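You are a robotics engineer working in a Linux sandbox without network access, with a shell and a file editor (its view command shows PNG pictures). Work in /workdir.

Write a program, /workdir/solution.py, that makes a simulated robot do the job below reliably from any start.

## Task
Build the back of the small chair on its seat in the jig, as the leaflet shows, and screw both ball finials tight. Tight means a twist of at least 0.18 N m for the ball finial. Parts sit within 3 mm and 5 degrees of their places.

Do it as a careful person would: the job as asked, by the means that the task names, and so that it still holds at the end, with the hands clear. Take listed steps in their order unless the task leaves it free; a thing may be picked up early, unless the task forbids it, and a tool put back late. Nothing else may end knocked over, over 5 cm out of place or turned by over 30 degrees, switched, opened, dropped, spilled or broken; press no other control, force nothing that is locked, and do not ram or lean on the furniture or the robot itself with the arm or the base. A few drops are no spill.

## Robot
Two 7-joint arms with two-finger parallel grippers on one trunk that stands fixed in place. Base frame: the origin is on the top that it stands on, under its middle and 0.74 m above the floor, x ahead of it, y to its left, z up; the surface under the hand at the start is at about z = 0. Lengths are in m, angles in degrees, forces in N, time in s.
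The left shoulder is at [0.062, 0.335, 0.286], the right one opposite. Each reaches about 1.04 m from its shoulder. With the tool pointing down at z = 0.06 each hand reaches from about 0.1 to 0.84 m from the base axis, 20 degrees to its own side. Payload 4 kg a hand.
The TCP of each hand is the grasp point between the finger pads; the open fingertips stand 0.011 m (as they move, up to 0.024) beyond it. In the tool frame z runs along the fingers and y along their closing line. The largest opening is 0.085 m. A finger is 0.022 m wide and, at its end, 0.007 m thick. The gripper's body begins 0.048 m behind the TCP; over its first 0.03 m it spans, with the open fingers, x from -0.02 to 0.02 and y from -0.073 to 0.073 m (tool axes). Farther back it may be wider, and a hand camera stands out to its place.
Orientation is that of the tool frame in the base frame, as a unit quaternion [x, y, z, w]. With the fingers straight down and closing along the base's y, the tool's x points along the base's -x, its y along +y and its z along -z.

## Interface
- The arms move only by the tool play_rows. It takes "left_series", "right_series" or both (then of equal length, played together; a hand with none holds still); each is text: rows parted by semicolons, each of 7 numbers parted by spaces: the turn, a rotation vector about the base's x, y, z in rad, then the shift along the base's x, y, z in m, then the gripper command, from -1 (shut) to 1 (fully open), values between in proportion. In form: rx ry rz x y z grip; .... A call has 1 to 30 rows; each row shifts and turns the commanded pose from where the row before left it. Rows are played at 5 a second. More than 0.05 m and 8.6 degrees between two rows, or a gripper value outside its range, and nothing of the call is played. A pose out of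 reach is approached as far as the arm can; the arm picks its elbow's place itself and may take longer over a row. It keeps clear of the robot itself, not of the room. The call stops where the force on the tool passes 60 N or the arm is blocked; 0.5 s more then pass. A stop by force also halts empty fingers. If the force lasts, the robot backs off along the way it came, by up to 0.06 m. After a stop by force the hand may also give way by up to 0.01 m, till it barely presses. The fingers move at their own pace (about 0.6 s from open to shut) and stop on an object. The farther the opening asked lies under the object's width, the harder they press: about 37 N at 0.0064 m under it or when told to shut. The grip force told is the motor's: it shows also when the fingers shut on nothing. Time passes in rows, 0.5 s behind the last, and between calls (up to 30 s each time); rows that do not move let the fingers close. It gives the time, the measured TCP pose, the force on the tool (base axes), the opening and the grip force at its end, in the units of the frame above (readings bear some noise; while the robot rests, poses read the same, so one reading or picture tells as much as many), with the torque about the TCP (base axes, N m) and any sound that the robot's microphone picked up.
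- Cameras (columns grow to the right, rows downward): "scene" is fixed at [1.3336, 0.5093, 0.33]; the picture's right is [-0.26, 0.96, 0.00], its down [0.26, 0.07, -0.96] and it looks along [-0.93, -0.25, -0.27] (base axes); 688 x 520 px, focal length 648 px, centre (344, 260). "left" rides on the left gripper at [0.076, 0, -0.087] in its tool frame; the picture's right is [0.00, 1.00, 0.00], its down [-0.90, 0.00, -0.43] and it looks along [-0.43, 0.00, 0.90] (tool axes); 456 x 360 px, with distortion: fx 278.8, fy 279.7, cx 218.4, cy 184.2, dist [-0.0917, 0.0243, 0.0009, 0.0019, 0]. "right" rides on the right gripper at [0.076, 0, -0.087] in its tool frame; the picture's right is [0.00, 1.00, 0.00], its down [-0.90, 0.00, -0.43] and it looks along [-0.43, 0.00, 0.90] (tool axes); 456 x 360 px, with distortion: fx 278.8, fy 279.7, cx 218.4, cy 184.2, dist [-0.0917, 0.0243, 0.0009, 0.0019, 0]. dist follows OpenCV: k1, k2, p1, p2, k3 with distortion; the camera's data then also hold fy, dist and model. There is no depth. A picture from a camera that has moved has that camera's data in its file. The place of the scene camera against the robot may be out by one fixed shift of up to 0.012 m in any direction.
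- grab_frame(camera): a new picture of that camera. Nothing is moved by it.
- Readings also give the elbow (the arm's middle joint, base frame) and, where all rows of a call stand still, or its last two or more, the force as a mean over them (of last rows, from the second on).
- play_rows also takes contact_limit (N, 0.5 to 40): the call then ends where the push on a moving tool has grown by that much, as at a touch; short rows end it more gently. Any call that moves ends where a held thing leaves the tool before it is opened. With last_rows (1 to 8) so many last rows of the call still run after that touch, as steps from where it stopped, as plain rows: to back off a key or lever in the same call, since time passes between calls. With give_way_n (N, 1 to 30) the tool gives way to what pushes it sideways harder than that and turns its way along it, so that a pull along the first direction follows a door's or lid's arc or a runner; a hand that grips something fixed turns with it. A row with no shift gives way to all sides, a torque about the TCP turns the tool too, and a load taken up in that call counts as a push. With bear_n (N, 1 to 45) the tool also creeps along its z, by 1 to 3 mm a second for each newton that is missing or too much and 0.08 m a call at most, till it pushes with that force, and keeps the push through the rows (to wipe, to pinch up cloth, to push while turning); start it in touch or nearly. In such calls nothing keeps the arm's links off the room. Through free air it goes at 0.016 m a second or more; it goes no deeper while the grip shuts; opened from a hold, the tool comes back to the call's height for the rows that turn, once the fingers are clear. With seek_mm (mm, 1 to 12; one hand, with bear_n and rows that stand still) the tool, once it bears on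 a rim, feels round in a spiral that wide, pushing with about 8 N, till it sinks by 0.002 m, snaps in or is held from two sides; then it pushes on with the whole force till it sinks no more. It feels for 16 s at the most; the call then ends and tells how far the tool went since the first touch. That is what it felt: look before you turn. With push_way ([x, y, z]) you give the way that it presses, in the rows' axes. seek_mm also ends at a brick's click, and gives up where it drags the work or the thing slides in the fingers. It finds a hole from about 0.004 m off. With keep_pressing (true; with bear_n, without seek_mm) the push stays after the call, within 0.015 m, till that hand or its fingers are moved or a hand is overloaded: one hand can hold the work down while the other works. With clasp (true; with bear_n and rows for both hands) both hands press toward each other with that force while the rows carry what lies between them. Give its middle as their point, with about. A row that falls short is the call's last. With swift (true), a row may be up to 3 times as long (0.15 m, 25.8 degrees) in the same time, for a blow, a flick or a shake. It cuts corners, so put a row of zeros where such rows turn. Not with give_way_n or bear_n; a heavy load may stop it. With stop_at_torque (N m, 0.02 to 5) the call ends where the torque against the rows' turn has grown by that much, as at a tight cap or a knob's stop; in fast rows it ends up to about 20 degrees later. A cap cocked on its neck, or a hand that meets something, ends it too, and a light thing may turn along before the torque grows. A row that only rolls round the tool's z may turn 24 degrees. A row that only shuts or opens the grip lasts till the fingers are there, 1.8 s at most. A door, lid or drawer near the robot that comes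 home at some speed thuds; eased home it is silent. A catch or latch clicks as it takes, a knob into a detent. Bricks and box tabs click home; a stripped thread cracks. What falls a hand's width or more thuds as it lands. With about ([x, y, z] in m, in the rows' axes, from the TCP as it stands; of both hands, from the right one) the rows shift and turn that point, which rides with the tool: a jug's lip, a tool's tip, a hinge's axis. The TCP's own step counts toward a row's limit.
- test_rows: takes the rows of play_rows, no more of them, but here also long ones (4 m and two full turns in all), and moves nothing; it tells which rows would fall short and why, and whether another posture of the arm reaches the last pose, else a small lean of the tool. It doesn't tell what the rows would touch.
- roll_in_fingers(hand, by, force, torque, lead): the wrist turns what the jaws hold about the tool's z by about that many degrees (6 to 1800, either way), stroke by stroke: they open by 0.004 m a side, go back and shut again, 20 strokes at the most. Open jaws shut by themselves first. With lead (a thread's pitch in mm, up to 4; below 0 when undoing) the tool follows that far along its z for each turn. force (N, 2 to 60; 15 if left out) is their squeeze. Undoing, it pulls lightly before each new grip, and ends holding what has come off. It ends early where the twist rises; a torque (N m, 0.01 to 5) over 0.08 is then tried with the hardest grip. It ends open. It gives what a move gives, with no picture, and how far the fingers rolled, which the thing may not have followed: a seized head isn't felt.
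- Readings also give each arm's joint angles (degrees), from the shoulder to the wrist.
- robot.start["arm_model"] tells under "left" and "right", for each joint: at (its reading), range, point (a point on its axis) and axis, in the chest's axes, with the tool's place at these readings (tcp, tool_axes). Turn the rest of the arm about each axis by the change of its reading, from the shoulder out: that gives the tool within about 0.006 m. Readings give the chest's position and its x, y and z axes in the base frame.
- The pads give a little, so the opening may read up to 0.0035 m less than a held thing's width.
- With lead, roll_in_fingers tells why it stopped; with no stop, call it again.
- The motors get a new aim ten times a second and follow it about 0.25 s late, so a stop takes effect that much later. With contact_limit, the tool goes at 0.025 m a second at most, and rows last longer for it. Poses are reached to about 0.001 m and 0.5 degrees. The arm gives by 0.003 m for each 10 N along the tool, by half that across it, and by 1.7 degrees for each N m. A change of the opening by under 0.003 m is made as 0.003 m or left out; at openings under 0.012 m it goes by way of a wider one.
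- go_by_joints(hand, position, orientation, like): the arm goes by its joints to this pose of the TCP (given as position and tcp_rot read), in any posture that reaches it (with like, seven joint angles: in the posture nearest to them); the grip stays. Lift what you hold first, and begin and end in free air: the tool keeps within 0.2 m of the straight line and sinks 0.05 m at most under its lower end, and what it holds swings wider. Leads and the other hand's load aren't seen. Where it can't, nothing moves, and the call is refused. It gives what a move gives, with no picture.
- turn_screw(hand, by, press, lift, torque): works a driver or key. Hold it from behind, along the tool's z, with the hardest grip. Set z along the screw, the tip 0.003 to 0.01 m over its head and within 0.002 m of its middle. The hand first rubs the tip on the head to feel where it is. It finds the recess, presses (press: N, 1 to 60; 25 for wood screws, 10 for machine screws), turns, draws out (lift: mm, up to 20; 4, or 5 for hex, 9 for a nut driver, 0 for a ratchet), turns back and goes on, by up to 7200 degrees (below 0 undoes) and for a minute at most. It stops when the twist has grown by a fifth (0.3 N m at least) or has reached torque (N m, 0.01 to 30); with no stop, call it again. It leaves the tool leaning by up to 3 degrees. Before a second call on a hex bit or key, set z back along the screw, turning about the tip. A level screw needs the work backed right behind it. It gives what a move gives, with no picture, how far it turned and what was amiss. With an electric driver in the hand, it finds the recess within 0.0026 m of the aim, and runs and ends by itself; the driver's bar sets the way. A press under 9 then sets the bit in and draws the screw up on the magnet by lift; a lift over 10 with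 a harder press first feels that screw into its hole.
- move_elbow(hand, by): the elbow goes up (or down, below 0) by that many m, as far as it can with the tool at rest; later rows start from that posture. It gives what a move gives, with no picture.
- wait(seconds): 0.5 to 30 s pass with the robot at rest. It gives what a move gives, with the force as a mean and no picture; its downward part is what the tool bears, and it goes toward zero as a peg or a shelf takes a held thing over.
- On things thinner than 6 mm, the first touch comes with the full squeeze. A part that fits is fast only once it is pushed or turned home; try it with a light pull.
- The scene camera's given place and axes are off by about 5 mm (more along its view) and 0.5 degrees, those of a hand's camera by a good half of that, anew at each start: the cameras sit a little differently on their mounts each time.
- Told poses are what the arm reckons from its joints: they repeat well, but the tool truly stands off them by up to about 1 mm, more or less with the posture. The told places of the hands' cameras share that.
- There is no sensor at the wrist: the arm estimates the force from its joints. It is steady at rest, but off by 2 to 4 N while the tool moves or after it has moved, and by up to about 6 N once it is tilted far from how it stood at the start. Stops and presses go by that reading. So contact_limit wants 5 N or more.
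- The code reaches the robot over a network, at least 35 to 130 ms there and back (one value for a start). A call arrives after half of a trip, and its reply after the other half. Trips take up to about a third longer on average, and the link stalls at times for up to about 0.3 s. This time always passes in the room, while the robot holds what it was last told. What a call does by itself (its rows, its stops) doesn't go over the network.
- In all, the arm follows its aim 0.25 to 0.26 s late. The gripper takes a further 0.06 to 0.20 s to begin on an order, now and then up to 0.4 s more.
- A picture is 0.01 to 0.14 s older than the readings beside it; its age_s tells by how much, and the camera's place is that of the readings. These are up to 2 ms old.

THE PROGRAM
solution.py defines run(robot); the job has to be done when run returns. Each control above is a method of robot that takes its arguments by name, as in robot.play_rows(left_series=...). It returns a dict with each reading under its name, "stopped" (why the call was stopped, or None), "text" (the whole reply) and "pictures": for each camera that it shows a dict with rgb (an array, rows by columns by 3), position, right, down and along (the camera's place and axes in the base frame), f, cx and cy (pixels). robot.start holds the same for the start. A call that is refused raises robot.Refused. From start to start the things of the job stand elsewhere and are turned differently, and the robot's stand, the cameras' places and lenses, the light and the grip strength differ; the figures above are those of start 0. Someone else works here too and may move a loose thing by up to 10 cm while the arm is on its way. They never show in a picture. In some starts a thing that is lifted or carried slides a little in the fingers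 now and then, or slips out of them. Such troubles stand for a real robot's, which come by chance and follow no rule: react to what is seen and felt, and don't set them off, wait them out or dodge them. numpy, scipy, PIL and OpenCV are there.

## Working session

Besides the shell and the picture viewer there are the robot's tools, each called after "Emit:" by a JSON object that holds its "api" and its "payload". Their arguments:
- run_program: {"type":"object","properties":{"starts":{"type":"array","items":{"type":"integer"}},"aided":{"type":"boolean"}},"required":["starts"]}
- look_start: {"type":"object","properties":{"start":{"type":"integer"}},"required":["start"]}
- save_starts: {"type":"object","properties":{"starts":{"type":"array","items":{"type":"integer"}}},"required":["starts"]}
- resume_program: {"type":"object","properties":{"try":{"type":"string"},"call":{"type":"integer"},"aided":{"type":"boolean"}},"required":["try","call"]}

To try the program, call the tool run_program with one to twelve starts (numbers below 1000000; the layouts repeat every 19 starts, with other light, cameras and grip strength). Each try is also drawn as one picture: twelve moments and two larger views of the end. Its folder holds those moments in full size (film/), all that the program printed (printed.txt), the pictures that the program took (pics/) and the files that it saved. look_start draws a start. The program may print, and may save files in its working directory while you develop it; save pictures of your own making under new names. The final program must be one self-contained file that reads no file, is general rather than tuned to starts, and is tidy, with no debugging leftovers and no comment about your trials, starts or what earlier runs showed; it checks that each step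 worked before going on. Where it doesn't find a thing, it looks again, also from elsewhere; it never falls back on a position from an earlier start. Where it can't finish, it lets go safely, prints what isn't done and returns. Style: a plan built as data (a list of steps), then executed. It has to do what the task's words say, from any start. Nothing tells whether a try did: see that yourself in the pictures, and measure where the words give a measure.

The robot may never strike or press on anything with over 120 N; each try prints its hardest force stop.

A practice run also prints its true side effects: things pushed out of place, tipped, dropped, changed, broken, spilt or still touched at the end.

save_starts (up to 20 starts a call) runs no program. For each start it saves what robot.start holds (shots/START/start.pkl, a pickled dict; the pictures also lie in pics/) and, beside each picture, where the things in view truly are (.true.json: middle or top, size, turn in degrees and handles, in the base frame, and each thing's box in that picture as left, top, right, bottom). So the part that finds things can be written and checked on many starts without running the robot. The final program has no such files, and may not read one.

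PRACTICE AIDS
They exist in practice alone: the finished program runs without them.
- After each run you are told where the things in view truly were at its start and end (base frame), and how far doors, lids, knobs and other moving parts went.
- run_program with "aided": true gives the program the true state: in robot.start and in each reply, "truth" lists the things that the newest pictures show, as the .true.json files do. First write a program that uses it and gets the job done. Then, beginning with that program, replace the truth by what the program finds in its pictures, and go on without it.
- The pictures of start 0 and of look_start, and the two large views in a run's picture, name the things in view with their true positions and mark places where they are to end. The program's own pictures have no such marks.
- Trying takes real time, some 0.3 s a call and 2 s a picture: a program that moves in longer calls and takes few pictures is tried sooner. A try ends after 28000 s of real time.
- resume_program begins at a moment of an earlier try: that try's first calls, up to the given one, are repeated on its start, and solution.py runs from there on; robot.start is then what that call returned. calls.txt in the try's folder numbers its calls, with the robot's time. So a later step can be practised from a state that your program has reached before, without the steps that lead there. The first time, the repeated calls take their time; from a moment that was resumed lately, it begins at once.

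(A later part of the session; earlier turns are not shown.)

```bash
cd /workdir; cat src/30_sight.py src/50_find.py src/80_plan.py
```

```text
# ---------------------------------------------------------------------------------- sight

CAMERA = frame(Y, (-0.43, 0, 0.903), (0.076, 0, -0.0865))  # in the tool frame


class Mount:
    """A hand camera's faults: how far it sits from its told place, in its own axes, and its colour cast."""

    def __init__(self):
        self.error, self.cast = np.zeros(6), 0.0


def small_move(six):
    return shift(*six[:3]) @ turn(six[3:])


def covered(eye, points, things):
    """Which points are hidden from the eye by these things."""
    hidden = np.zeros(len(points), bool)
    for solid, pose in things:
        hidden |= solid.depth(carry(inverse(pose), eye), (points - eye) @ pose[:3, :3]) < 0.995
    return hidden


class View:
    """A picture, freed of its distortion, with the hands as they stood when it was taken."""

    def __init__(self, picture, mount, tool, hands):
        self.lens = np.array([[picture["f"], 0, picture["cx"]],
                              [0, picture.get("fy", picture["f"]), picture["cy"]], [0, 0, 1.0]])
        self.height, self.width = picture["rgb"].shape[:2]
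        source = cv2.initUndistortRectifyMap(self.lens, np.array(picture.get("dist", [0.0] * 5), float),
                                             None, self.lens, (self.width, self.height), cv2.CV_32FC1)
        self.rgb = cv2.remap(np.asarray(picture["rgb"], np.uint8), *source, cv2.INTER_CUBIC,
                             borderMode=cv2.BORDER_REPLICATE)
        red, green, blue = cv2.split(cv2.GaussianBlur(self.rgb.astype(np.float32), (0, 0), 0.7))
        self.warmth = (red - blue) / (red + blue + 20)
        self.light = np.log((red + green + blue) / 3 + 10)
        self.told = frame(picture["right"], picture["along"], carry(tool, CAMERA[:3, 3]))
        self.mount, self.hands = mount, hands

    @property
    def pose(self):
        return self.told @ small_move(self.mount.error)

    @property
    def wood(self):
        return self.warmth > self.mount.cast + 0.085

    @property
    def blue(self):
        return self.warmth < self.mount.cast - 0.08

    def project(self, points):
        """Pixels of points, and whether they lie in the picture."""
        seen = carry(inverse(self.pose), points) @ self.lens.T
        pixels = seen[..., :2] / np.maximum(seen[..., 2:], 0.01)
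        inside = (pixels > 3).all(-1) & (pixels < (self.width - 4, self.height - 4)).all(-1)
        return pixels, inside & (seen[..., 2] > 0.02)

    def mask(self, things, grow=0):
        """Where these things stand in the picture."""
        mask = np.zeros((self.height, self.width), np.uint8)
        for solid, pose in things:
            for piece in solid.pieces:
                corners = carry(pose, piece)
                if carry(inverse(self.pose), corners)[:, 2].min() > 0.01:
                    outline = cv2.convexHull(np.round(self.project(corners)[0]).astype(np.int32))
                    cv2.fillConvexPoly(mask, outline, 1)
        return cv2.dilate(mask, np.ones((2 * grow + 1,) * 2, np.uint8)) > 0

    def contour(self, solid, pose, others):
        """The visible points of a solid's outline and rims, with their outward ways in the picture."""
        eye = carry(inverse(pose), self.pose[:3, 3])
        facing = np.einsum("nij,nj->ni", solid.edges[:, 2:], eye - solid.edges[:, 0]) > 0
        edges = solid.edges[facing[:, 0] != facing[:, 1]]
        rays = edges[:, 0] - eye
        out = unit(np.cross(edges[:, 1], rays))
        out *= np.sign((out * (edges[:, 2] + edges[:, 3])).sum(1, keepdims=True))
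        free = solid.depth(eye, rays + 0.3 * MM * out) > 1 + 4 * MM / np.linalg.norm(rays, axis=1)
        rims = solid.rims[(solid.rims[:, 2] * unit(eye - solid.rims[:, 0])).sum(1) > 0.5]
        rims = rims[solid.depth(eye, rims[:, 0] - eye) > 0.99]
        points = np.vstack([edges[free, 0], rims[:, 0]])
        along = np.vstack([edges[free, 1], rims[:, 1]])
        out = np.vstack([out[free], np.cross(rims[:, 2], rims[:, 1])])
        pixels, inside = self.project(carry(pose, points))
        tangent = self.project(carry(pose, points + MM * along))[0] - pixels
        normals = unit(tangent) @ [[0, 1], [-1, 0]]
        outward = self.project(carry(pose, points + MM * out))[0] - pixels
        normals *= np.sign((normals * outward).sum(1, keepdims=True))
        keep = inside & ~covered(self.pose[:3, 3], carry(pose, points), [*others, *self.hands])
        return points[keep], pixels[keep], normals[keep]

    def edges_near(self, pixels, normals, reach):
        """For each pixel: how far along its normal the likeliest edge lies, and how sharp that is."""
        steps = np.arange(-reach - 1, reach + 1.01, 0.5)
        spots = (pixels[:, None] + steps[:, None] * normals[:, None]).astype(np.float32)
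        sideways = (normals @ [[0, 1], [-1, 0]])[:, None].astype(np.float32)
        slopes = []
        for image in (self.warmth, self.light):
            profile = sum(cv2.remap(image, spots + side * sideways, None, cv2.INTER_CUBIC,
                                    borderMode=cv2.BORDER_REPLICATE) for side in (-1, 0, 1)) / 3
            slopes.append(profile[:, 2:] - profile[:, :-2])
        sharp = np.maximum(-slopes[0], 0) + 0.3 * np.abs(slopes[1])
        before, here, after = sharp[:, :-2], sharp[:, 1:-1], sharp[:, 2:]
        steps = steps[2:-2]
        peaks = here * ((here >= before) & (here > after))
        best = np.argmax(peaks * np.exp(-(steps / reach) ** 2), axis=1)
        pick = np.arange(len(best)), best
        bend = np.minimum(before[pick] - 2 * here[pick] + after[pick], -1e-6)
        return steps[best] + np.clip(0.25 * (before[pick] - after[pick]) / bend, -0.5, 0.5), peaks[pick]


Fit = namedtuple("Fit", "pose quality count")


def fit(views, solid, start, slack, others=(), about=None, reaches=(6, 4, 3, 2, 2), aim=False):
    """Move a solid till its outline lies on the edges in all views.

    slack tells how far it may be off (three lengths in mm, three angles) in the frame about.
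    With aim, the turn of the views' camera on its mount is fitted along with it.
    """
    about = start @ shift(*solid.middle) if about is None else about
    local = inverse(about) @ start
    mount = views[0].mount
    sigma = np.r_[np.multiply(slack[:3], MM), np.radians(slack[3:]), [0.005 * aim] * 3] + 1e-7
    move, errors, sharpness = np.zeros(6), [], []
    for reach in reaches:
        matches = []
        for view in views:
            points, pixels, normals = view.contour(solid, about @ small_move(move) @ local, others)
            if len(points):
                offsets, sharp = view.edges_near(pixels, normals, reach)
                lines = np.column_stack([normals, -(normals * pixels).sum(1) - offsets]) @ view.lens
                matches.append((view, carry(local, points), lines, sharp))
        if not matches:
            return Fit(start, 0.0, 0)
        for _ in range(3):
            stiffness = np.diag(sigma ** -2)
            pull = stiffness @ np.r_[move, mount.error[3:] * aim]
            errors, sharpness = [], []
            for view, points, lines, sharp in matches:
                into_camera = inverse(view.pose) @ about
                moved = carry(small_move(move), points)
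                seen = carry(into_camera, moved)
                error = (lines * seen).sum(1) / seen[:, 2]
                by_camera = lines / seen[:, 2:]
                by_solid = by_camera @ into_camera[:3, :3]
                slope = np.hstack([by_solid, np.cross(moved - move[:3], by_solid), -np.cross(seen, by_camera)])
                weight = np.minimum(sharp / 0.06, 1) ** 2 / (1 + (error / (0.3 * reach)) ** 2) ** 2
                stiffness += slope.T @ (slope * weight[:, None])
                pull += slope.T @ (weight * error)
                errors.append(error)
                sharpness.append(sharp)
            step = np.linalg.solve(stiffness, pull)
            move -= step[:6]
            mount.error[3:] -= step[6:] * aim
    errors, sharpness = np.concatenate(errors), np.concatenate(sharpness)
    quality = np.mean(np.exp(-(errors / 1.2) ** 2) * np.clip(sharpness / 0.025, 0, 1))
    return Fit(about @ small_move(move) @ local, float(quality), len(errors))


def calibrate(views, jig, slack):
    """Learn how a camera sits: its place from its open fingers, its turn from the jig, which is fitted too."""
    last, light = views[-1], np.mean([view.light for view in views], axis=0)
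    tool = last.told @ inverse(CAMERA)
    for step in (1.5 * MM, 0.3 * MM, 0.1 * MM):
        offsets = step * np.array(box(*[range(-8, 9)] * 3))
        sides = carry(tool, [PAD_EDGES[0] + side * max(0.7 * step, 0.45 * MM) * PAD_EDGES[1] for side in (-1, 1)])
        dark, bright = (cv2.remap(light, last.project(side - offsets[:, None] @ last.pose[:3, :3].T)[0].astype(np.float32),
                                  None, cv2.INTER_LINEAR, borderMode=cv2.BORDER_REPLICATE) for side in sides)
        last.mount.error[:3] += offsets[np.argmax(np.tanh((bright - dark) / 0.3).mean(1))]
        found = fit(views, JIG, jig, slack, reaches=(9, 6, 4, 3, 2, 2), aim=True)
    return found
# -------------------------------------------------------------------------------- finding

def lattice(middle, half, heights, cell):
    steps = np.arange(-half, half, cell)
    return np.stack(np.meshgrid(middle[0] + steps, middle[1] + steps, heights, indexing="ij"), -1)


def votes(views, rate, points, known=()):
    """How the views rate the pixels of these points, summed. What is known, or a hand, has no vote."""
    total = np.zeros(points.shape[:-1], np.float32)
    for view in views:
        pixels, inside = view.project(points)
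        columns, rows = np.round(pixels[inside]).astype(int).T
        total[inside] += (rate(view) * ~view.mask([*known, *view.hands], 3))[rows, columns]
    return total


def find_table(views):
    """The space over the table, which is the hull of the largest blue patch."""
    views[0].mount.cast = np.percentile([view.warmth for view in views], 10) + 0.185
    points = lattice(np.mean([view.pose[:3, 3] for view in views], axis=0), 1.0, [0.0], 0.01)[:, :, 0]
    blue = votes(views, lambda view: 1.5 * view.blue - 0.5, points) > 0
    labels, _ = ndimage.label(ndimage.binary_closing(blue, iterations=2))
    patch = points[labels == 1 + np.argmax(np.bincount(labels.ravel(), minlength=2)[1:])] / MM
    if len(patch) < 100:
        raise Setback("the table is not in view")
    return Solid([np.vstack([patch - 50 * Z, patch + 300 * Z])], spacing=1000)


def find_footprint(views, solid, height, shows, table, known):
    """The poses at which the footprint of a solid stands out best from the blue of the table."""
    cell = 5 * MM
    points = lattice(table.middle, max(table.high - table.middle), [height], cell)[:, :, 0]
    seen = np.clip(votes(views, lambda view: 1.0 * shows(view) - view.blue, points, known), -1, 1)
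    seen *= table.within(points.reshape(-1, 3), 0).reshape(seen.shape)
    half = (solid.high - solid.low)[:2] / 2
    around = lattice((0, 0), cell * round(np.hypot(*half) / cell + 6), [0.0], cell)[:, :, 0]
    best = (-np.inf, None)
    for yaw in range(0, 180, 2):
        beyond = (np.abs(carry(turn(Z, -yaw), around)[..., :2]) - half).max(-1)
        core, rim = (beyond < 0) & (beyond > -0.04), (beyond > 0) & (beyond < 0.02)
        match = cv2.filter2D(seen, -1, core / core.sum() - rim / rim.sum(), borderType=cv2.BORDER_CONSTANT)
        x, y, _ = points[np.unravel_index(np.argmax(match), match.shape)]
        best = max(best, (match.max(), shift(x, y) @ turn(Z, yaw)), key=lambda option: option[0])
    return [best[1] @ quarter for quarter in half_turns(4)]


def find_lumps(views, points, table, jig, known):
    """Clouds of the points at which the views agree on unknown wood, the largest first."""
    def rate(view):
        darker = cv2.morphologyEx(view.light, cv2.MORPH_BLACKHAT, np.ones((41, 41), np.uint8)) > 0.25
        on_jig = np.where(ndimage.binary_dilation(darker, iterations=3), 1.0, -0.6)
        return np.where(view.wood, np.where(view.mask([(JIG, jig)], 3), on_jig, 1.0), -1.5)

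    filled = votes(views, rate, points, known) > 1.2
    filled[filled] = (table.within(points[filled], -5 * MM)
                      & ~JIG.within(carry(inverse(jig), points[filled]), 4 * MM))
    labels, count = ndimage.label(ndimage.binary_dilation(filled))
    lumps = [points[filled & (labels == label)] for label in range(1, count + 1)]
    return sorted((lump for lump in lumps if len(lump) > 8), key=len, reverse=True)[:8]


def likenesses(kind, pose):
    """The poses that take up much the same room: rolled about the long axis, or end for end."""
    middle = shift(*kind.solid.middle)
    rolls = [0] if kind.round else range(0, 360, 90) if kind.axis[0] else range(0, 360 // len(kind.alike), 45)
    return [pose @ middle @ turn(X, flip) @ turn(kind.axis, roll) @ inverse(middle)
            for flip in ((0,) if kind.axis[0] else (0, 180)) for roll in rolls]


def poses_in(kind, lump):
    """The poses in which a part of this kind might make up a lump."""
    middle = lump.mean(0)
    along = np.linalg.svd(lump - middle, full_matrices=False)[2][0]
    low, high = np.percentile((lump - middle) @ along, (0.5, 99.5))
    spare = kind.size.max() - (high - low)
    if not -0.05 < spare < 0.6 * kind.size.max():
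        return []
    if kind is FINIAL:
        lines = [(middle, direction) for direction in (Z, *map(heading, range(0, 180, 30)))]
    else:
        slides = (0, -spare / 2, spare / 2) if abs(spare) > 0.015 else (0,)
        lines = [(middle + along * ((low + high) / 2 + slide), along) for slide in slides]
    poses = []
    for centre, direction in lines:
        level = np.cross(Z + 0.01 * X, direction)
        pose = frame(direction, np.cross(direction, level), centre) if kind.axis[0] else frame(level, direction, centre)
        poses += likenesses(kind, pose @ shift(*-kind.solid.middle))
    return poses


def bedded(kind, pose):
    """The nearest pose in which a part lies on the table or the seat: flat on a side, if it nearly does."""
    sides = kind.beds @ pose[:3, :3].T
    tip = np.cross(sides[np.argmin(sides[:, 2])], -Z)
    middle = shift(*carry(pose, kind.solid.middle))
    flat = middle @ turn(tip * (np.linalg.norm(tip) < 0.06)) @ inverse(middle) @ pose
    lowest = carry(flat, kind.solid.corners)[:, 2].min()
    return raised(flat, min(-lowest, SEAT_TOP * MM - lowest, key=abs))


def merit(found):
    return found.count * (found.quality - 0.45)


def best_fit(views, solid, guesses, slack, others, about=None, reaches=(9, 6, 4, 3, 2, 2)):
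    return max((fit(views, solid, guess, slack, others, about, reaches) for guess in guesses),
               key=merit, default=Fit(None, 0.0, 0))


# ------------------------------------------------------------------------------- the plan

Step = namedtuple("Step", "title action arguments")

# A part's spot is that of its foot in the jig's frame; for a finial, its thread's length follows. All in mm.
PLAN = [
    Step("find the jig and the parts", Cell.survey, ()),
    Step("first post", Cell.build, (POST, (125, 95, 19))),
    Step("second post", Cell.build, (POST, (-125, 95, 19))),
    Step("lower rail", Cell.build, (RAIL, (0, 95, 71))),
    Step("first spindle", Cell.build, (SPINDLE, (88, 95, 79))),
    Step("second spindle", Cell.build, (SPINDLE, (52, 95, 79))),
    Step("third spindle", Cell.build, (SPINDLE, (-52, 95, 79))),
    Step("fourth spindle", Cell.build, (SPINDLE, (-88, 95, 79))),
    Step("splat", Cell.build, (SPLAT, (0, 95, 79))),
    Step("crest rail", Cell.build, (CREST, (0, 95, 212))),
    Step("first finial", Cell.screw_on, (FINIAL, (125, 95, 242), 6)),
    Step("second finial", Cell.screw_on, (FINIAL, (-125, 95, 242), 6)),
    Step("look the back over", Cell.check, ()),
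]
ATTEMPTS = 8


def carry_out(cell, step):
    for _ in range(ATTEMPTS):
        try:
            cell.let_go()
            step.action(cell, *step.arguments)
            print(f"done: {step.title}")
            return True
        except (Setback, cell.robot.Refused) as setback:
            print(f"{step.title}: {setback}")
    return False


def run(robot):
    cell = Cell(robot)
    left_over = list(itertools.dropwhile(lambda step: carry_out(cell, step), PLAN))
    if left_over:
        print("not done:", ", ".join(step.title for step in left_over))
    try:
        cell.let_go()
        cell.travel(cell.right, cell.wayside)
    except (Setback, robot.Refused) as setback:
        print(f"clearing the hands: {setback}")
```

```bash
cd /workdir; cat dev/mk.sh dev/hook.py dev/wrap.py dev/res.py dev/lg.py; ls runs | tail -5; ls runs/028 2>/dev/null; ls
```

```text
#!/bin/sh
cd /workdir; cat src/*.py dev/hook.py dev/wrap.py "$@" > solution.py; python3 -m py_compile solution.py && echo built

# ---- dev hooks
import pickle, time
np.set_printoptions(precision=2, suppress=True, linewidth=220)
SHOTS=[]; LOG=[]; say=print
def print(*a): LOG.append(' '.join(str(x) for x in a))
class Spy:
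    def __init__(s,robot):
        s.robot=robot; s.start=robot.start; s.Refused=robot.Refused; s.last=dict(robot.start); s.n=0; s.truth=robot.start.get('truth'); s.text=''
    def __getattr__(s,name):
        def f(**k):
            s.n+=1
            out=getattr(s.robot,name)(**k); s.text=out['text']
            if name=='grab_frame':
                s.last.update(out)
                pic=dict(out['pictures'][k['camera']]); pic['png']=cv2.imencode('.png',np.asarray(pic.pop('rgb'),np.uint8))[1]
                SHOTS.append(dict(pic=pic,cam=k['camera'],tag=str(s.n),truth=out.get('truth'),read={a:b for a,b in s.last.items() if a not in('pictures','text','truth','arm_model')}))
            elif name=='test_rows':
                if 'every row' not in out['text']: print('   [%d] test_rows:'%s.n,out['text'][:160].replace('\n',' | '))
            else:
                s.last.update(out)
                if name not in('play_rows','wait'): print('   [%d] %s'%(s.n,name),out['stopped'],out['text'].split('chest axes')[-1].split('\n',1)[-1][:200].replace('\n',' | ') if name!='go_by_joints' else '')
                elif out['stopped'] and 'contact_limit' not in k: print('   [%d] STOP'%s.n,out['stopped'][:200])
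            if out.get('truth'): s.truth=out['truth']
            return out
        return f
def save_shots():
    pickle.dump(SHOTS,open('shots.pkl','wb')); open('log.txt','w').write('\n'.join(LOG)+'\n')
    say(' | '.join(l[:90] for l in LOG if l[:1]!=' ' and not l.startswith(('done','stopped')))[-600:])

# ---- dev wrapper
import traceback
VERBOSE=False
def kind_of(n): return POST if 'post' in n else SPINDLE if 'spindle' in n else SPLAT if 'splat' in n else RAIL if 'lower' in n else CREST if 'crest' in n else FINIAL if 'finial' in n else None
def terr(kind,pose):
    best=None
    for t in SPY.truth or []:
        if kind_of(t['name']) is kind:
            d=carry(pose,kind.solid.middle)-np.array(t['centre'])
            if best is None or np.linalg.norm(d)<best[0]: best=(np.linalg.norm(d),'err%s tilt%s/%.0f'%((d*1000).round(1),t.get('tilt'),np.degrees(np.arccos(np.clip(pose[2,2],-1,1)))))
    return best[1] if best else ''
def log(*a): print('   [%d %.0fs]'%(SPY.n,SPY.last['t']),*a)
def wrap(cls,name,after=None,before=None):
    f=getattr(cls,name)
    def g(self,*a,**k):
        b=before(self,*a,**k) if before else None
        out=f(self,*a,**k)
        if after: after(self,out,b,*a,**k)
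        return out
    setattr(cls,name,g)
LASTFIT=[None]
_best_fit=best_fit
def best_fit(*a,**k):
    LASTFIT[0]=_best_fit(*a,**k); return LASTFIT[0]
def q(): return 'q%.2f n%d'%LASTFIT[0][1:]
def _survey(c,*_):
    log('jig',(c.jig[:3,3]*1000).round(1),'yaw %.2f'%azimuth(c.jig[:3,0]),'rack',(carry(inverse(c.jig),c.rack[:3,3])*1000).round(1),'%.2f'%azimuth(c.rack[:3,0]),'lost',[p.kind.name for p in c.parts if p.lost_at is not None])
    for h in c.hands: log(h.side,(h.mount.error[:3]*1000).round(1),np.degrees(h.mount.error[3:]).round(2),'cast %.2f'%h.mount.cast)
wrap(Cell,'post_lookout',_survey)
wrap(Cell,'confirm',lambda c,o,b,p,g:log('confirm',p.kind.name,o,q(),terr(p.kind,p.pose)))
wrap(Cell,'watch',lambda c,o,b,p,*a:log('watch',q(),'seen',((LASTFIT[0].pose-b)[:3,3]*1000).round(1),'%.1f'%apart(LASTFIT[0].pose,b)[1],'MOVED' if apart(p.pose,b)[0]>1e-4 else '',terr(p.kind,p.pose)),lambda c,p,*a:p.pose)
wrap(Cell,'inspect',lambda c,o,b,p,goal,*a:log('inspect',q(),'off',(np.array(p.off(goal))*(1000,1000,1)).round(1),terr(p.kind,p.pose)))
wrap(Cell,'pick',lambda c,o,b,h,p,hold:log('picked',p.kind.name,'tilt %.0f cost %.1f open %d width %.1f'%(np.degrees(np.arccos(np.clip(-h.pose[2,2],-1,1))),hold.cost,hold.opening,h.width)))
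wrap(Cell,'search',lambda c,o,b,v,p,k,g:log('search',k.name,[('%.2f'%f.quality,f.count) for f in o[:3]]))
wrap(Cell,'lower',lambda c,o,b,h,p,hold,a:log('lower',a,'h %.1f of %.0f'%(o*1000,hold.lead*1000),'w %.1f'%h.width))
wrap(Hand,'screw',lambda h,o,b:log('screw',o,'q7 %.0f'%h.read('joint angles')[6],'w %.1f'%h.width))
_follow=Hand.follow
def follow(h,path):
    q0=h.read('joint angles')
    try: _follow(h,path)
    except Setback as e:
        log('follow failed',len(path),'goal',path[-1][:3,3],path[-1][:3,2],'miss',((h.pose-path[-1])[:3,3]*1000).round(1),'%.1f'%apart(h.pose,path[-1])[1],'q',q0.round(),h.read('joint angles').round(),'min ease %.0f'%h.ease(np.array(path),180).min(),SPY.text.split('chest axes')[-1].split('\n',1)[-1][:200].replace('\n',' | '))
        raise
Hand.follow=follow
_shut=Cell.shut_on
def shut_on(c,h,p,hold):
    w=[]; j=h.jaws
    def jaws(o): j(o); w.append(round(h.width,1))
    h.jaws=jaws
    try: return _shut(c,h,p,hold)
    except Setback: log('shut widths',w,'expected',hold.grasp.width,'miss',((h.pose-hold.pose@hold.grasp.pose)[:3,3]*1000).round(1)); raise
    finally: del h.jaws
Cell.shut_on=shut_on
STATES=[]
KINDS={k.name:k for k in (POST,SPINDLE,SPLAT,RAIL,CREST,FINIAL)}
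def snap(c,*a):
    if c.lookout is None: return
    STATES.append(dict(n=SPY.n,jig=c.jig,rack=c.rack,leaflet=c.fixtures[2][1],table=c.table.corners[ConvexHull(c.table.corners).vertices]/MM,lookout=c.lookout,
        mounts=[(h.mount.error.copy(),h.mount.cast) for h in c.hands],shunned=list(c.shunned),parts=[(p.kind.name,p.rest,p.sure,p.lost_at,p.built) for p in c.parts]))
def restore(c,s):
    c.jig,c.rack,c.lookout,c.shunned,c.unknown=s['jig'],s['rack'],s['lookout'],list(s['shunned']),[]
    c.table=Solid([s['table']],spacing=1000); c.fixtures=[(JIG,c.jig),(RACK,c.rack),(LEAFLET,s['leaflet'])]
    for h,(e,cast) in zip(c.hands,s['mounts']): h.mount.error,h.mount.cast=e.copy(),cast
    c.parts=[]
    for n,rest,sure,lost,built in s['parts']:
        p=Part(KINDS[n],rest,sure); p.lost_at,p.built=lost,built; c.parts.append(p)
wrap(Cell,'next_part',None,snap)
_run=run
def run(robot):
    global SPY
    SPY=Spy(robot)
    try: _run(SPY)
    except Exception: print(traceback.format_exc()[-1500:])
    log('end; cpu %.0f'%time.process_time())
    save_shots(); pickle.dump(STATES,open('states.pkl','wb'))
# res.py RUN CALL [steps]: build a dev solution that goes on from the last saved state at or before CALL
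import sys,pickle,subprocess,numpy as np
run,call=sys.argv[1],int(sys.argv[2]); steps=int(sys.argv[3]) if len(sys.argv)>3 else 99
s=[s for s in pickle.load(open(f'/workdir/runs/{run}/states.pkl','rb')) if s['n']<=call][-1]
np.set_printoptions(threshold=10**6,precision=7,suppress=True,linewidth=10**6)
open('/tmp/extra.py','w').write(f'''
from numpy import array, float32
STATE={s!r}
_done=sum(p[4] for p in STATE['parts'])
def _res(c): restore(c,STATE); [log('mount',h.mount.error) for h in c.hands[:0]]
PLAN[:]=[Step('restore',_res,()),*PLAN[1+_done:][:{steps}]]
''')
subprocess.run(['/workdir/dev/mk.sh','/tmp/extra.py',*sys.argv[4:]]); print('resume at call',s['n'])
# compact log: runs of 'lower' lines folded
import sys,re
for run in sys.argv[1].split(','):
    out=[];acc=[]
    for l in open(f'/workdir/runs/{run}/log.txt').read().split('\n'):
        m=re.match(r'\s+\[(\d+) \d+s\] lower \((.*?)\) h (\S+) of (\d+)',l)
        if m:
            if not acc: acc=['   [%s] lower/%s:'%(m[1],m[4])]
            acc.append(m[3]); continue
        if acc: out.append(' '.join(acc)); acc=[]
        if 'go_by_joints None' in l or 'roll_in_fingers' in l: continue
        out.append(re.sub(r' +',' ',l)[:170])
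    a,b=(int(x) for x in (sys.argv[2:4] or (0,9999)))
    print(run); print('\n'.join(out[a:b]))
027_start8
028_start0
028_start2
028_start5
028_start8
__pycache__
dev
pics
runs
shots
solution.py
src
start0
```

```bash
cd /workdir; dev/mk.sh
```

```text
built
```

Emit:
{"api": "run_program", "payload": {"starts": [5,8,3,14,15,16], "aided": true}}

```text
start 5: the program ran to its end; ended at 724 s after 464 calls; force stops 0; side effects: none; picture: runs/029_start5/film.png
truly, at the start (base frame, m): chair post middle [0.049, -0.12, 0.123], turned 45.0 degrees; chair post middle [0.099, -0.071, 0.123], turned 45.0 degrees; lower back rail middle [0.514, 0.211, 0.01], turned 136.0 degrees; turned spindle middle [0.074, -0.188, 0.084], turned 45.0 degrees; turned spindle middle [0.105, -0.157, 0.084], turned 45.0 degrees; turned spindle middle [0.136, -0.126, 0.084], turned 45.0 degrees; turned spindle middle [0.167, -0.095, 0.084], turned 45.0 degrees; vase splat middle [0.17, -0.191, 0.084], turned 45.0 degrees; arched crest rail middle [0.566, 0.251, 0.023], turned 139.0 degrees; ball finial middle [0.63, 0.368, 0.013], turned -116.0 degrees; ball finial middle [0.606, 0.303, 0.013], turned 65.0 degrees; small chair seat middle [0.361, 0.064, 0.025], turned 45.0 degrees; leaflet middle [0.38, 0.546, 0.133], turned 57.0 degrees
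truly, at the end (base frame, m): chair post middle [0.049, -0.12, 0.123], turned 45.0 degrees; chair post middle [0.115, -0.135, 0.034], turned 22.0 degrees; lower back rail middle [0.514, 0.211, 0.01], turned 136.0 degrees; turned spindle middle [0.074, -0.188, 0.084], turned 45.0 degrees; turned spindle middle [0.105, -0.157, 0.084], turned -21.0 degrees; turned spindle middle [0.136, -0.126, 0.084], turned 47.0 degrees; turned spindle middle [0.167, -0.095, 0.084], turned 45.0 degrees; vase splat middle [0.176, -0.196, 0.084], turned 45.0 degrees; arched crest rail middle [0.566, 0.251, 0.023], turned 139.0 degrees; ball finial middle [0.63, 0.368, 0.013], turned -116.0 degrees; ball finial middle [0.606, 0.303, 0.013], turned 65.0 degrees; small chair seat middle [0.361, 0.064, 0.025], turned 45.0 degrees
first post: the post does not go in | first post: there is no way to grasp the post | first post: there is no way to grasp the post | first post: the right hand finds no free way | first post: there is no way to grasp the post | first post: there is no way to grasp the post | first post: there is no way to grasp the post | first post: there is no way to grasp the post | not done: first post, second post, lower rail, first spindle, second spindle, third spindl

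start 8: the program ran to its end; ended at 1620 s after 703 calls; force stops 0; side effects: none; picture: runs/029_start8/film.png
truly, at the start (base frame, m): chair post middle [0.12, -0.049, 0.123], turned 45.0 degrees; chair post middle [0.17, 0.0, 0.123], turned 45.0 degrees; lower back rail middle [0.625, 0.277, 0.01], turned -32.0 degrees; turned spindle middle [0.144, -0.117, 0.084], turned 45.0 degrees; turned spindle middle [0.175, -0.086, 0.084], turned 45.0 degrees; turned spindle middle [0.206, -0.055, 0.084], turned 45.0 degrees; turned spindle middle [0.238, -0.024, 0.084], turned 45.0 degrees; vase splat middle [0.24, -0.12, 0.084], turned 45.0 degrees; arched crest rail middle [0.646, 0.397, 0.023], turned 131.0 degrees; ball finial middle [0.644, 0.518, 0.013], turned -59.0 degrees; ball finial middle [0.776, 0.441, 0.013], turned -72.0 degrees; leaflet middle [0.362, 0.521, 0.133], turned 44.0 degrees; small chair seat middle [0.431, 0.134, 0.025], turned 45.0 degrees
truly, at the end (base frame, m): chair post middle [0.276, 0.113, 0.136], turned -47.0 degrees; chair post middle [0.452, 0.29, 0.136], turned 44.0 degrees; lower back rail middle [0.364, 0.202, 0.081], turned 45.0 degrees; turned spindle middle [0.302, 0.139, 0.151], turned 12.0 degrees; turned spindle middle [0.328, 0.165, 0.151], turned 150.0 degrees; turned spindle middle [0.401, 0.238, 0.151], turned 165.0 degrees; turned spindle middle [0.426, 0.264, 0.151], turned 0.0 degrees; vase splat middle [0.365, 0.201, 0.151], turned 45.0 degrees; arched crest rail middle [0.364, 0.202, 0.235], turned -135.0 degrees; ball finial middle [0.453, 0.29, 0.261], turned 23.0 degrees; ball finial middle [0.276, 0.113, 0.261], turned -156.0 degrees; small chair seat middle [0.431, 0.134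, 0.025], turned 45.0 degrees
second finial: the finial slipped out of the fingers

start 3: the program ran to its end; ended at 918 s after 539 calls; force stops 0; side effects: ch spindle2 on the floor; picture: runs/029_start3/film.png
truly, at the start (base frame, m): chair post middle [0.12, -0.05, 0.123], turned 45.0 degrees; chair post middle [0.17, 0.0, 0.123], turned 45.0 degrees; lower back rail middle [0.601, 0.3, 0.01], turned 132.0 degrees; turned spindle middle [0.144, -0.117, 0.084], turned 45.0 degrees; turned spindle middle [0.175, -0.086, 0.084], turned 45.0 degrees; turned spindle middle [0.206, -0.055, 0.084], turned 45.0 degrees; turned spindle middle [0.238, -0.024, 0.084], turned 45.0 degrees; vase splat middle [0.24, -0.12, 0.084], turned 45.0 degrees; arched crest rail middle [0.664, 0.336, 0.023], turned 139.0 degrees; ball finial middle [0.64, 0.457, 0.013], turned 57.0 degrees; ball finial middle [0.829, 0.41, 0.013], turned -98.0 degrees; leaflet middle [0.39, 0.497, 0.133], turned 48.0 degrees; small chair seat middle [0.431, 0.134, 0.025], turned 45.0 degrees
truly, at the end (base frame, m): chair post middle [0.276, 0.113, 0.136], turned 45.0 degrees; chair post middle [0.453, 0.29, 0.136], turned 45.0 degrees; lower back rail middle [0.364, 0.202, 0.081], turned 45.0 degrees; turned spindle middle [0.144, -0.117, 0.084], turned 45.0 degrees; turned spindle middle [0.175, -0.086, 0.084], turned 45.0 degrees; turned spindle middle [0.841, 0.266, -0.732], turned 174.0 degrees; turned spindle middle [0.426, 0.264, 0.151], turned 31.0 degrees; vase splat middle [0.24, -0.12, 0.084], turned 45.0 degrees; arched crest rail middle [0.664, 0.336, 0.023], turned 139.0 degrees; ball finial middle [0.64, 0.457, 0.013], turned 57.0 degrees; ball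 finial middle [0.829, 0.41, 0.013], turned -98.0 degrees; leaflet middle [0.39, 0.497, 0.133], turned 48.0 degrees
second spindle: the spindle slipped out of the fingers | second spindle: the spindle is nowhere to be seen | second spindle: the spindle is nowhere to be seen | second spindle: the spindle is nowhere to be seen | second spindle: the spindle is nowhere to be seen | second spindle: the spindle is nowhere to be seen | second spindle: the spindle is nowhere to be seen | second spindle: the spindle is nowhere to be seen | not done: second spindle, third spindle, fourth spindle, splat, crest rail, first finial,

start 14: the program ran to its end; ended at 752 s after 514 calls; force stops 0; side effects: none; picture: runs/029_start14/film.png
truly, at the start (base frame, m): chair post middle [0.12, -0.05, 0.123], turned 45.0 degrees; chair post middle [0.17, 0.0, 0.123], turned 45.0 degrees; lower back rail middle [0.56, 0.345, 0.01], turned 135.0 degrees; turned spindle middle [0.144, -0.117, 0.084], turned 45.0 degrees; turned spindle middle [0.175, -0.086, 0.084], turned 45.0 degrees; turned spindle middle [0.206, -0.055, 0.084], turned 45.0 degrees; turned spindle middle [0.238, -0.024, 0.084], turned 45.0 degrees; vase splat middle [0.24, -0.12, 0.084], turned 45.0 degrees; arched crest rail middle [0.666, 0.408, 0.023], turned 121.0 degrees; ball finial middle [0.754, 0.502, 0.013], turned -47.0 degrees; ball finial middle [0.698, 0.527, 0.013], turned -95.0 degrees; small chair seat middle [0.431, 0.134, 0.025], turned 45.0 degrees; leaflet middle [0.366, 0.584, 0.133], turned 36.0 degrees
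truly, at the end (base frame, m): chair post middle [0.276, 0.113, 0.136], turned 45.0 degrees; chair post middle [0.453, 0.29, 0.136], turned 135.0 degrees; lower back rail middle [0.56, 0.345, 0.01], turned 135.0 degrees; turned spindle middle [0.144, -0.117, 0.084], turned 45.0 degrees; turned spindle middle [0.175, -0.086, 0.084], turned 45.0 degrees; turned spindle middle [0.206, -0.055, 0.084], turned 45.0 degrees; turned spindle middle [0.238, -0.024, 0.084], turned 45.0 degrees; vase splat middle [0.24, -0.12, 0.084], turned 45.0 degrees; arched crest rail middle [0.666, 0.408, 0.023], turned 121.0 degrees; ball finial middle [0.754, 0.502, 0.013], turned -47.0 degrees; ball finial middle [0.698, 0.527, 0.013], turned -95.0 degrees
lower rail: the lower rail is nowhere to be seen | lower rail: the lower rail is nowhere to be seen | lower rail: the lower rail is nowhere to be seen | lower rail: the lower rail is nowhere to be seen | lower rail: the lower rail is nowhere to be seen | lower rail: the lower rail is nowhere to be seen | lower rail: the lower rail is nowhere to be seen | lower rail: the lower rail is nowhere to be seen | not done: lower rail, first spindle, second spindle, third spindle, fourth spindle, splat,

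start 15: the program ran to its end; ended at 233 s after 110 calls; force stops 0; side effects: none; picture: runs/029_start15/film.png
truly, at the start (base frame, m): chair post middle [0.12, -0.05, 0.123], turned 45.0 degrees; chair post middle [0.17, 0.0, 0.123], turned 45.0 degrees; lower back rail middle [0.574, 0.297, 0.01], turned 137.0 degrees; turned spindle middle [0.144, -0.117, 0.084], turned 45.0 degrees; turned spindle middle [0.175, -0.086, 0.084], turned 45.0 degrees; turned spindle middle [0.206, -0.055, 0.084], turned 45.0 degrees; turned spindle middle [0.238, -0.024, 0.084], turned 45.0 degrees; vase splat middle [0.24, -0.12, 0.084], turned 45.0 degrees; arched crest rail middle [0.648, 0.371, 0.023], turned 148.0 degrees; ball finial middle [0.735, 0.479, 0.013], turned 136.0 degrees; ball finial middle [0.715, 0.417, 0.013], turned 123.0 degrees; small chair seat middle [0.431, 0.134, 0.025], turned 45.0 degrees; leaflet middle [0.467, 0.64, 0.133], turned 36.0 degrees
truly, at the end (base frame, m): chair post middle [0.12, -0.05, 0.123], turned 45.0 degrees; chair post middle [0.17, 0.0, 0.123], turned 45.0 degrees; lower back rail middle [0.574, 0.297, 0.01], turned 137.0 degrees; turned spindle middle [0.144, -0.117, 0.084], turned 45.0 degrees; turned spindle middle [0.175, -0.086, 0.084], turned 45.0 degrees; turned spindle middle [0.206, -0.055, 0.084], turned 45.0 degrees; turned spindle middle [0.238, -0.024, 0.084], turned 45.0 degrees; vase splat middle [0.24, -0.12, 0.084], turned 45.0 degrees; arched crest rail middle [0.648, 0.371, 0.023], turned 148.0 degrees; ball finial middle [0.735, 0.479, 0.013], turned 136.0 degrees; ball finial middle [0.715, 0.417, 0.013], turned 123.0 degrees
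first post: the left hand finds no free way | first post: the left hand finds no free way | first post: the left hand finds no free way | first post: the left hand finds no free way | first post: the left hand finds no free way | first post: the left hand finds no free way | first post: the left hand finds no free way | first post: the left hand finds no free way | not done: first post, second post, lower rail, first spindle, second spindle, third spindl

start 16: the program ran to its end; ended at 3987 s after 2129 calls; force stops 0; side effects: none; picture: runs/029_start16/film.png
truly, at the start (base frame, m): chair post middle [0.085, -0.085, 0.123], turned 45.0 degrees; chair post middle [0.134, -0.035, 0.123], turned 45.0 degrees; lower back rail middle [0.581, 0.248, 0.01], turned 135.0 degrees; turned spindle middle [0.109, -0.153, 0.084], turned 45.0 degrees; turned spindle middle [0.14, -0.122, 0.084], turned 45.0 degrees; turned spindle middle [0.171, -0.091, 0.084], turned 45.0 degrees; turned spindle middle [0.202, -0.059, 0.084], turned 45.0 degrees; vase splat middle [0.205, -0.156, 0.084], turned 45.0 degrees; arched crest rail middle [0.578, 0.348, 0.023], turned 145.0 degrees; ball finial middle [0.665, 0.467, 0.013], turned -138.0 degrees; ball finial middle [0.693, 0.338, 0.013], turned 109.0 degrees; leaflet middle [0.371, 0.523, 0.133], turned 47.0 degrees; small chair seat middle [0.396, 0.099, 0.025], turned 45.0 degrees
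truly, at the end (base frame, m): chair post middle [0.241, 0.078, 0.136], turned -137.0 degrees; chair post middle [0.417, 0.254, 0.136], turned 133.0 degrees; lower back rail middle [0.329, 0.166, 0.081], turned -135.0 degrees; turned spindle middle [0.267, 0.104, 0.151], turned -105.0 degrees; turned spindle middle [0.292, 0.13, 0.151], turned -30.0 degrees; turned spindle middle [0.366, 0.203, 0.151], turned 87.0 degrees; turned spindle middle [0.391, 0.228, 0.151], turned -2.0 degrees; vase splat middle [0.329, 0.166, 0.151], turned -135.0 degrees; arched crest rail middle [0.329, 0.166, 0.235], turned 45.0 degrees; ball finial middle [0.241, 0.078, 0.261], turned -51.0 degrees; ball finial middle [0.417, 0.254, 0.261], turned 134.0 degrees; small chair seat middle [0.396, 0.099, 0.025], turned 45.0 degrees
second post: the post does not go in | second post: the post does not go in | second post: the post does not go in | second post: the post does not go in | second post: the left hand did not arrive: out of reach | second post: the post does not go in | second post: the post does not go in | first spindle: the spindle is no longer where it was | splat: the splat slipped out of the fingers
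```

```bash
cd /workdir; python3 dev/lg.py 029_start5 0 40;  python3 dev/lg.py 029_start3 | head -40; python3 dev/lg.py 029_start14 0 30; python3 dev/lg.py 029_start15 0 12
```

```text
029_start5
 [48 68s] search lower rail [('0.79', 1811), ('0.58', 1202)]
 [48 68s] search crest rail [('0.82', 1421)]
 [48 68s] search finial [('0.90', 296), ('0.81', 343)]
 [48 68s] search finial [('0.81', 343)]
 [59 103s] jig [361.2 64.5 0. ] yaw 45.10 rack [-314.6 24.7 -0. ] 45.09 lost []
 [59 103s] left [-0.4 -0.2 0.8] [ 0.02 0.04 -0.14] cast 0.01
 [59 103s] right [ 3.4 -2.5 4. ] [-0.14 0.15 0.15] cast 0.00
done: find the jig and the parts
 [67 117s] picked post tilt 0 cost 1.5 open 38 width 16.4
 [72 126s] watch q0.78 n164 seen [-1.6 1.4 -3.1] 1.3 err[ 0.1 0.1 -0.8] tilt0/0
   [76] lower/18: 18.2 16.0 20.0 17.4 16.6 19.5 17.9 18.1 17.9 18.3 17.4 18.1 18.1 17.8 18.1 18.2 17.7
 [164 267s] watch q0.63 n176 seen [ -0.8 1.9 -11.1] 0.6 MOVED err[ 2. -2.3 -9.5] tilt2/0
   [169] lower/18: 8.2 18.1 18.0 17.7 18.1 18.1 18.0 17.6 18.1 17.9 18.2 17.9 17.9 18.0 17.8 17.8 17.9 18.2
first post: the post does not go in
   [247] lower/18: 17.7 18.0 18.0 17.7 17.7 18.0 17.7 17.9 17.9 17.8 17.4 18.3 1.1
 [312 524s] confirm post False q0.31 n496 err[51.4 49.8 -0.5] tilt0/0
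 [325 543s] search post [('0.89', 670)]
 [338 574s] confirm post True q0.82 n545 err[-0.1 0.2 1.2] tilt92/91
first post: there is no way to grasp the post
 [347 584s] confirm post True q0.87 n512 err[ 0.2 0.4 -0.8] tilt92/92
first post: there is no way to grasp the post
 [356 595s] confirm post True q0.79 n536 err[-0. -0.2 1.1] tilt92/92
 [371 622s] picked post tilt 4 cost 2.2 open 46 width 24.0
 [372] test_rows: right hand would fall short: row 18, 19, 20, 21, 22 (row 18: the arm would meet the other arm; short by 0.021 m and 0.0 degrees; no clear posture reache
 [373] test_rows: right hand would fall short: row 20, 21, 22, 23, 24 (row 20: the arm would meet the other arm; short by 0.032 m and 0.0 degrees; no clear posture reache
 [374] test_rows: right hand would fall short: row 18, 22, 23, 24, 25 (row 18: the arm would meet the other arm; short by 0.014 m and 4.0 degrees; no clear posture reache
 [375] test_rows: right hand would fall short: row 22, 23, 24, 25, 26 (row 22: the arm would meet the other arm; short by 0.021 m and 0.0 degrees; no clear posture reache
 [376] test_rows: right hand would fall short: row 17, 18 (row 17: the arm would meet the other arm; short by 0.03 m and 7.0 degrees; no clear posture reaches the last po
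 [377] test_rows: right hand would fall short: row 21, 22, 23, 24, 25 (row 21: the arm would meet the other arm; short by 0.021 m and 0.0 degrees; no clear posture reache
 [378] test_rows: right hand would fall short: row 22, 23, 24, 25, 26 (row 22: the arm would meet the other arm; short by 0.02 m and 0.0 degrees; no clear posture reaches
 [379] test_rows: right hand would fall short: row 17, 18, 19, 20, 21 (row 17: the arm would meet the other arm; short by 0.021 m and 0.0 degrees; no clear posture reache
 [380] test_rows: right hand would fall short: row 18, 19, 20, 21, 22 (row 18: the arm would meet the other arm; short by 0.021 m and 0.0 degrees; no clear posture reache
 [381] test_rows: right hand would fall short: row 19, 20, 21, 22, 23 (row 19: the arm would meet the other arm; short by 0.021 m and 0.0 degrees; no clear posture reache
 [382] test_rows: right hand would fall short: row 20, 21, 22, 23, 24 (row 20: the arm would meet the other arm; short by 0.02 m and 0.0 degrees; no clear posture reaches
 [383] test_rows: right hand would fall short: row 19, 20, 21, 22, 23 (row 19: the arm would meet the other arm; short by 0.021 m and 0.0 degrees; no clear posture reache
 [384] test_rows: right hand would fall short: row 20, 21, 22, 23, 24 (row 20: the arm would meet the other arm; short by 0.021 m and 0.0 degrees; no clear posture reache
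 [388] test_rows: right hand would fall short: row 17, 18, 19, 20, 21 (row 17: the arm would meet the other arm; short by 0.021 m and 0.0 degrees; no clear posture reache
 [389] test_rows: right hand would fall short: row 18, 19, 20, 21, 22 (row 18: the arm would meet the other arm; short by 0.032 m and 0.0 degrees; no clear posture reache
 [390] test_rows: right hand would fall short: row 15, 16, 18, 19, 20, 21, 22 (row 15: the arm would meet the other arm; short by 0.022 m and 9.0 degrees; no clear postur
 [391] test_rows: right hand would fall short: row 21, 22, 23, 24, 25 (row 21: the arm would meet the other arm; short by 0.02 m and 0.0 degrees; no clear posture reaches
029_start3
 [46 65s] search lower rail [('0.89', 1632), ('0.68', 989)]
 [46 65s] search crest rail [('0.89', 1207)]
 [46 65s] search finial [('0.92', 319), ('0.94', 217)]
 [46 65s] search finial [('0.94', 217)]
 [57 105s] jig [431.6 133.9 -0. ] yaw 44.94 rack [-314.8 25.1 -0. ] 44.88 lost []
 [57 105s] left [ 0.9 -2. -3.8] [ 0.25 0.03 -0.37] cast 0.04
 [57 105s] right [ 2.3 0.8 -5.5] [0.28 0.24 0.36] cast 0.00
done: find the jig and the parts
 [69 124s] picked post tilt 0 cost 1.5 open 38 width 16.3
 [74 133s] watch q0.89 n160 seen [-2. -0.4 -3.6] 0.4 err[ 1.3 -0.1 0.9] tilt0/0
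   [78] lower/18: 18.1 0.0
 [86 155s] inspect q0.74 n303 off [ 0.8 -2. 0.3] err[ 0.3 -0.2 -2.5] tilt0/0
done: first post
 [93 168s] picked post tilt 0 cost 1.5 open 38 width 16.3
 [97 173s] watch q0.86 n164 seen [-2.3 -1.3 -3.5] 2.7 err[1.1 0.3 0.1] tilt0/0
   [104] lower/18: 17.7 14.7 21.1 0.4
 [123 215s] inspect q0.77 n359 off [ 0.1 -0.1 0.3] err[-0.1 -0.1 -0.6] tilt0/0
done: second post
 [135 236s] confirm lower rail True q0.82 n798 err[ 0.6 -0.4 0. ] tilt0/0
 [142 247s] picked lower rail tilt 0 cost 0.8 open 52 width 30.0
 [149 259s] watch q0.80 n262 seen [ 0.7 0.7 -1.1] 0.2 err[-0.3 -0.5 -0. ] tilt0/0
   [154] lower/181: 1.6
 [159 282s] inspect q0.77 n377 off [ 0.7 -1. 0.3] err[ 0.2 -0.7 -0.6] tilt0/0
done: lower rail
 [167 298s] picked spindle tilt 0 cost 0.0 open 34 width 12.0
 [172 306s] watch q0.75 n233 seen [-1.7 -1. -2.1] 0.0 err[0.7 0.7 0.3] tilt0/0
   [176] lower/12: 12.4 -0.1
 [184 327s] inspect q0.80 n229 off [ 0.8 -1. 0.1] err[ 0. -0.5 -1.5] tilt0/0
done: first spindle
 [192 342s] picked spindle tilt 0 cost 0.0 open 34 width 12.0
 [194] STOP stopped in row 24 (left hand): the held thing left the tool; the commanded pose is now the measured one
 [195 348s] follow failed 34 goal [0.4 0.24 0.26] [-0. -0. -1.] miss [ -28.1 -111.6 0.2] 49.9 q [ 39. 30. -44. 104. 24. 57. 42.] [ 14. 13. -22. 101. 5. 67. -4.] min ease 
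second spindle: the spindle slipped out of the fingers
 [212 379s] search spindle []
 [242 414s] search spindle []
second spindle: the spindle is nowhere to be seen
 [257 455s] search spindle []
 [287 489s] search spindle []
second spindle: the spindle is nowhere to be seen
029_start14
 [46 63s] search lower rail []
 [46 63s] search crest rail []
 [46 63s] search finial [('0.92', 330), ('0.92', 292), ('0.57', 331)]
 [46 63s] search finial [('0.92', 292), ('0.57', 331)]
 [60 116s] jig [431.3 133.9 0. ] yaw 45.09 rack [-314.9 24.9 0. ] 45.03 lost ['lower rail', 'crest rail']
 [60 116s] left [ 2. -0.4 2.2] [ 0.16 0.25 -0.14] cast 0.07
 [60 116s] right [-1.4 1.8 0.9] [-0.12 -0.13 -0.22] cast 0.00
done: find the jig and the parts
 [70 135s] picked post tilt 0 cost 1.5 open 38 width 16.4
 [75 144s] watch q0.90 n161 seen [-1.1 1. -2.3] 8.1 err[-0.1 -0.2 0.1] tilt0/0
   [81] lower/18: 18.0 3.2
 [94 172s] inspect q0.84 n360 off [ 0.5 -0.7 0.2] err[-0.9 0. -1.2] tilt0/0
done: first post
 [105 187s] picked post tilt 0 cost 1.5 open 38 width 16.4
 [109 192s] watch q0.88 n166 seen [ 0.5 2. -2.3] 0.7 err[-1. -0.1 -0.1] tilt1/0
   [116] lower/18: 18.0 -0.1
 [126 218s] inspect q0.87 n340 off [ 0.8 -0.1 0.2] err[-0.4 0.2 -0.6] tilt0/0
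done: second post
 [144 246s] search lower rail []
 [174 277s] search lower rail []
lower rail: the lower rail is nowhere to be seen
 [186 297s] search lower rail [('0.60', 182)]
 [197 318s] confirm lower rail False q0.20 n224 err[183.5 -26.5 -27.4] tilt0/135
 [227 349s] search lower rail []
lower rail: the lower rail is nowhere to be seen
 [242 375s] search lower rail []
 [275 419s] search lower rail []
lower rail: the lower rail is nowhere to be seen
 [290 445s] search lower rail []
 [323 489s] search lower rail []
029_start15
 [48 71s] search lower rail [('0.77', 818)]
 [48 71s] search crest rail [('0.67', 1088)]
 [48 71s] search finial [('0.77', 388), ('0.75', 280)]
 [48 71s] search finial [('0.75', 280)]
 [61 129s] jig [430.7 133.6 0. ] yaw 45.01 rack [-315.3 25. -0. ] 45.02 lost []
 [61 129s] left [0.1 2.2 3.4] [ 0.07 0.45 -0.22] cast 0.04
 [61 129s] right [-1.8 1. 2.8] [-0.09 0.17 -0.13] cast 0.00
done: find the jig and the parts
first post: the left hand finds no free way
first post: the left hand finds no free way
first post: the left hand finds no free way
first post: the left hand finds no free way
```

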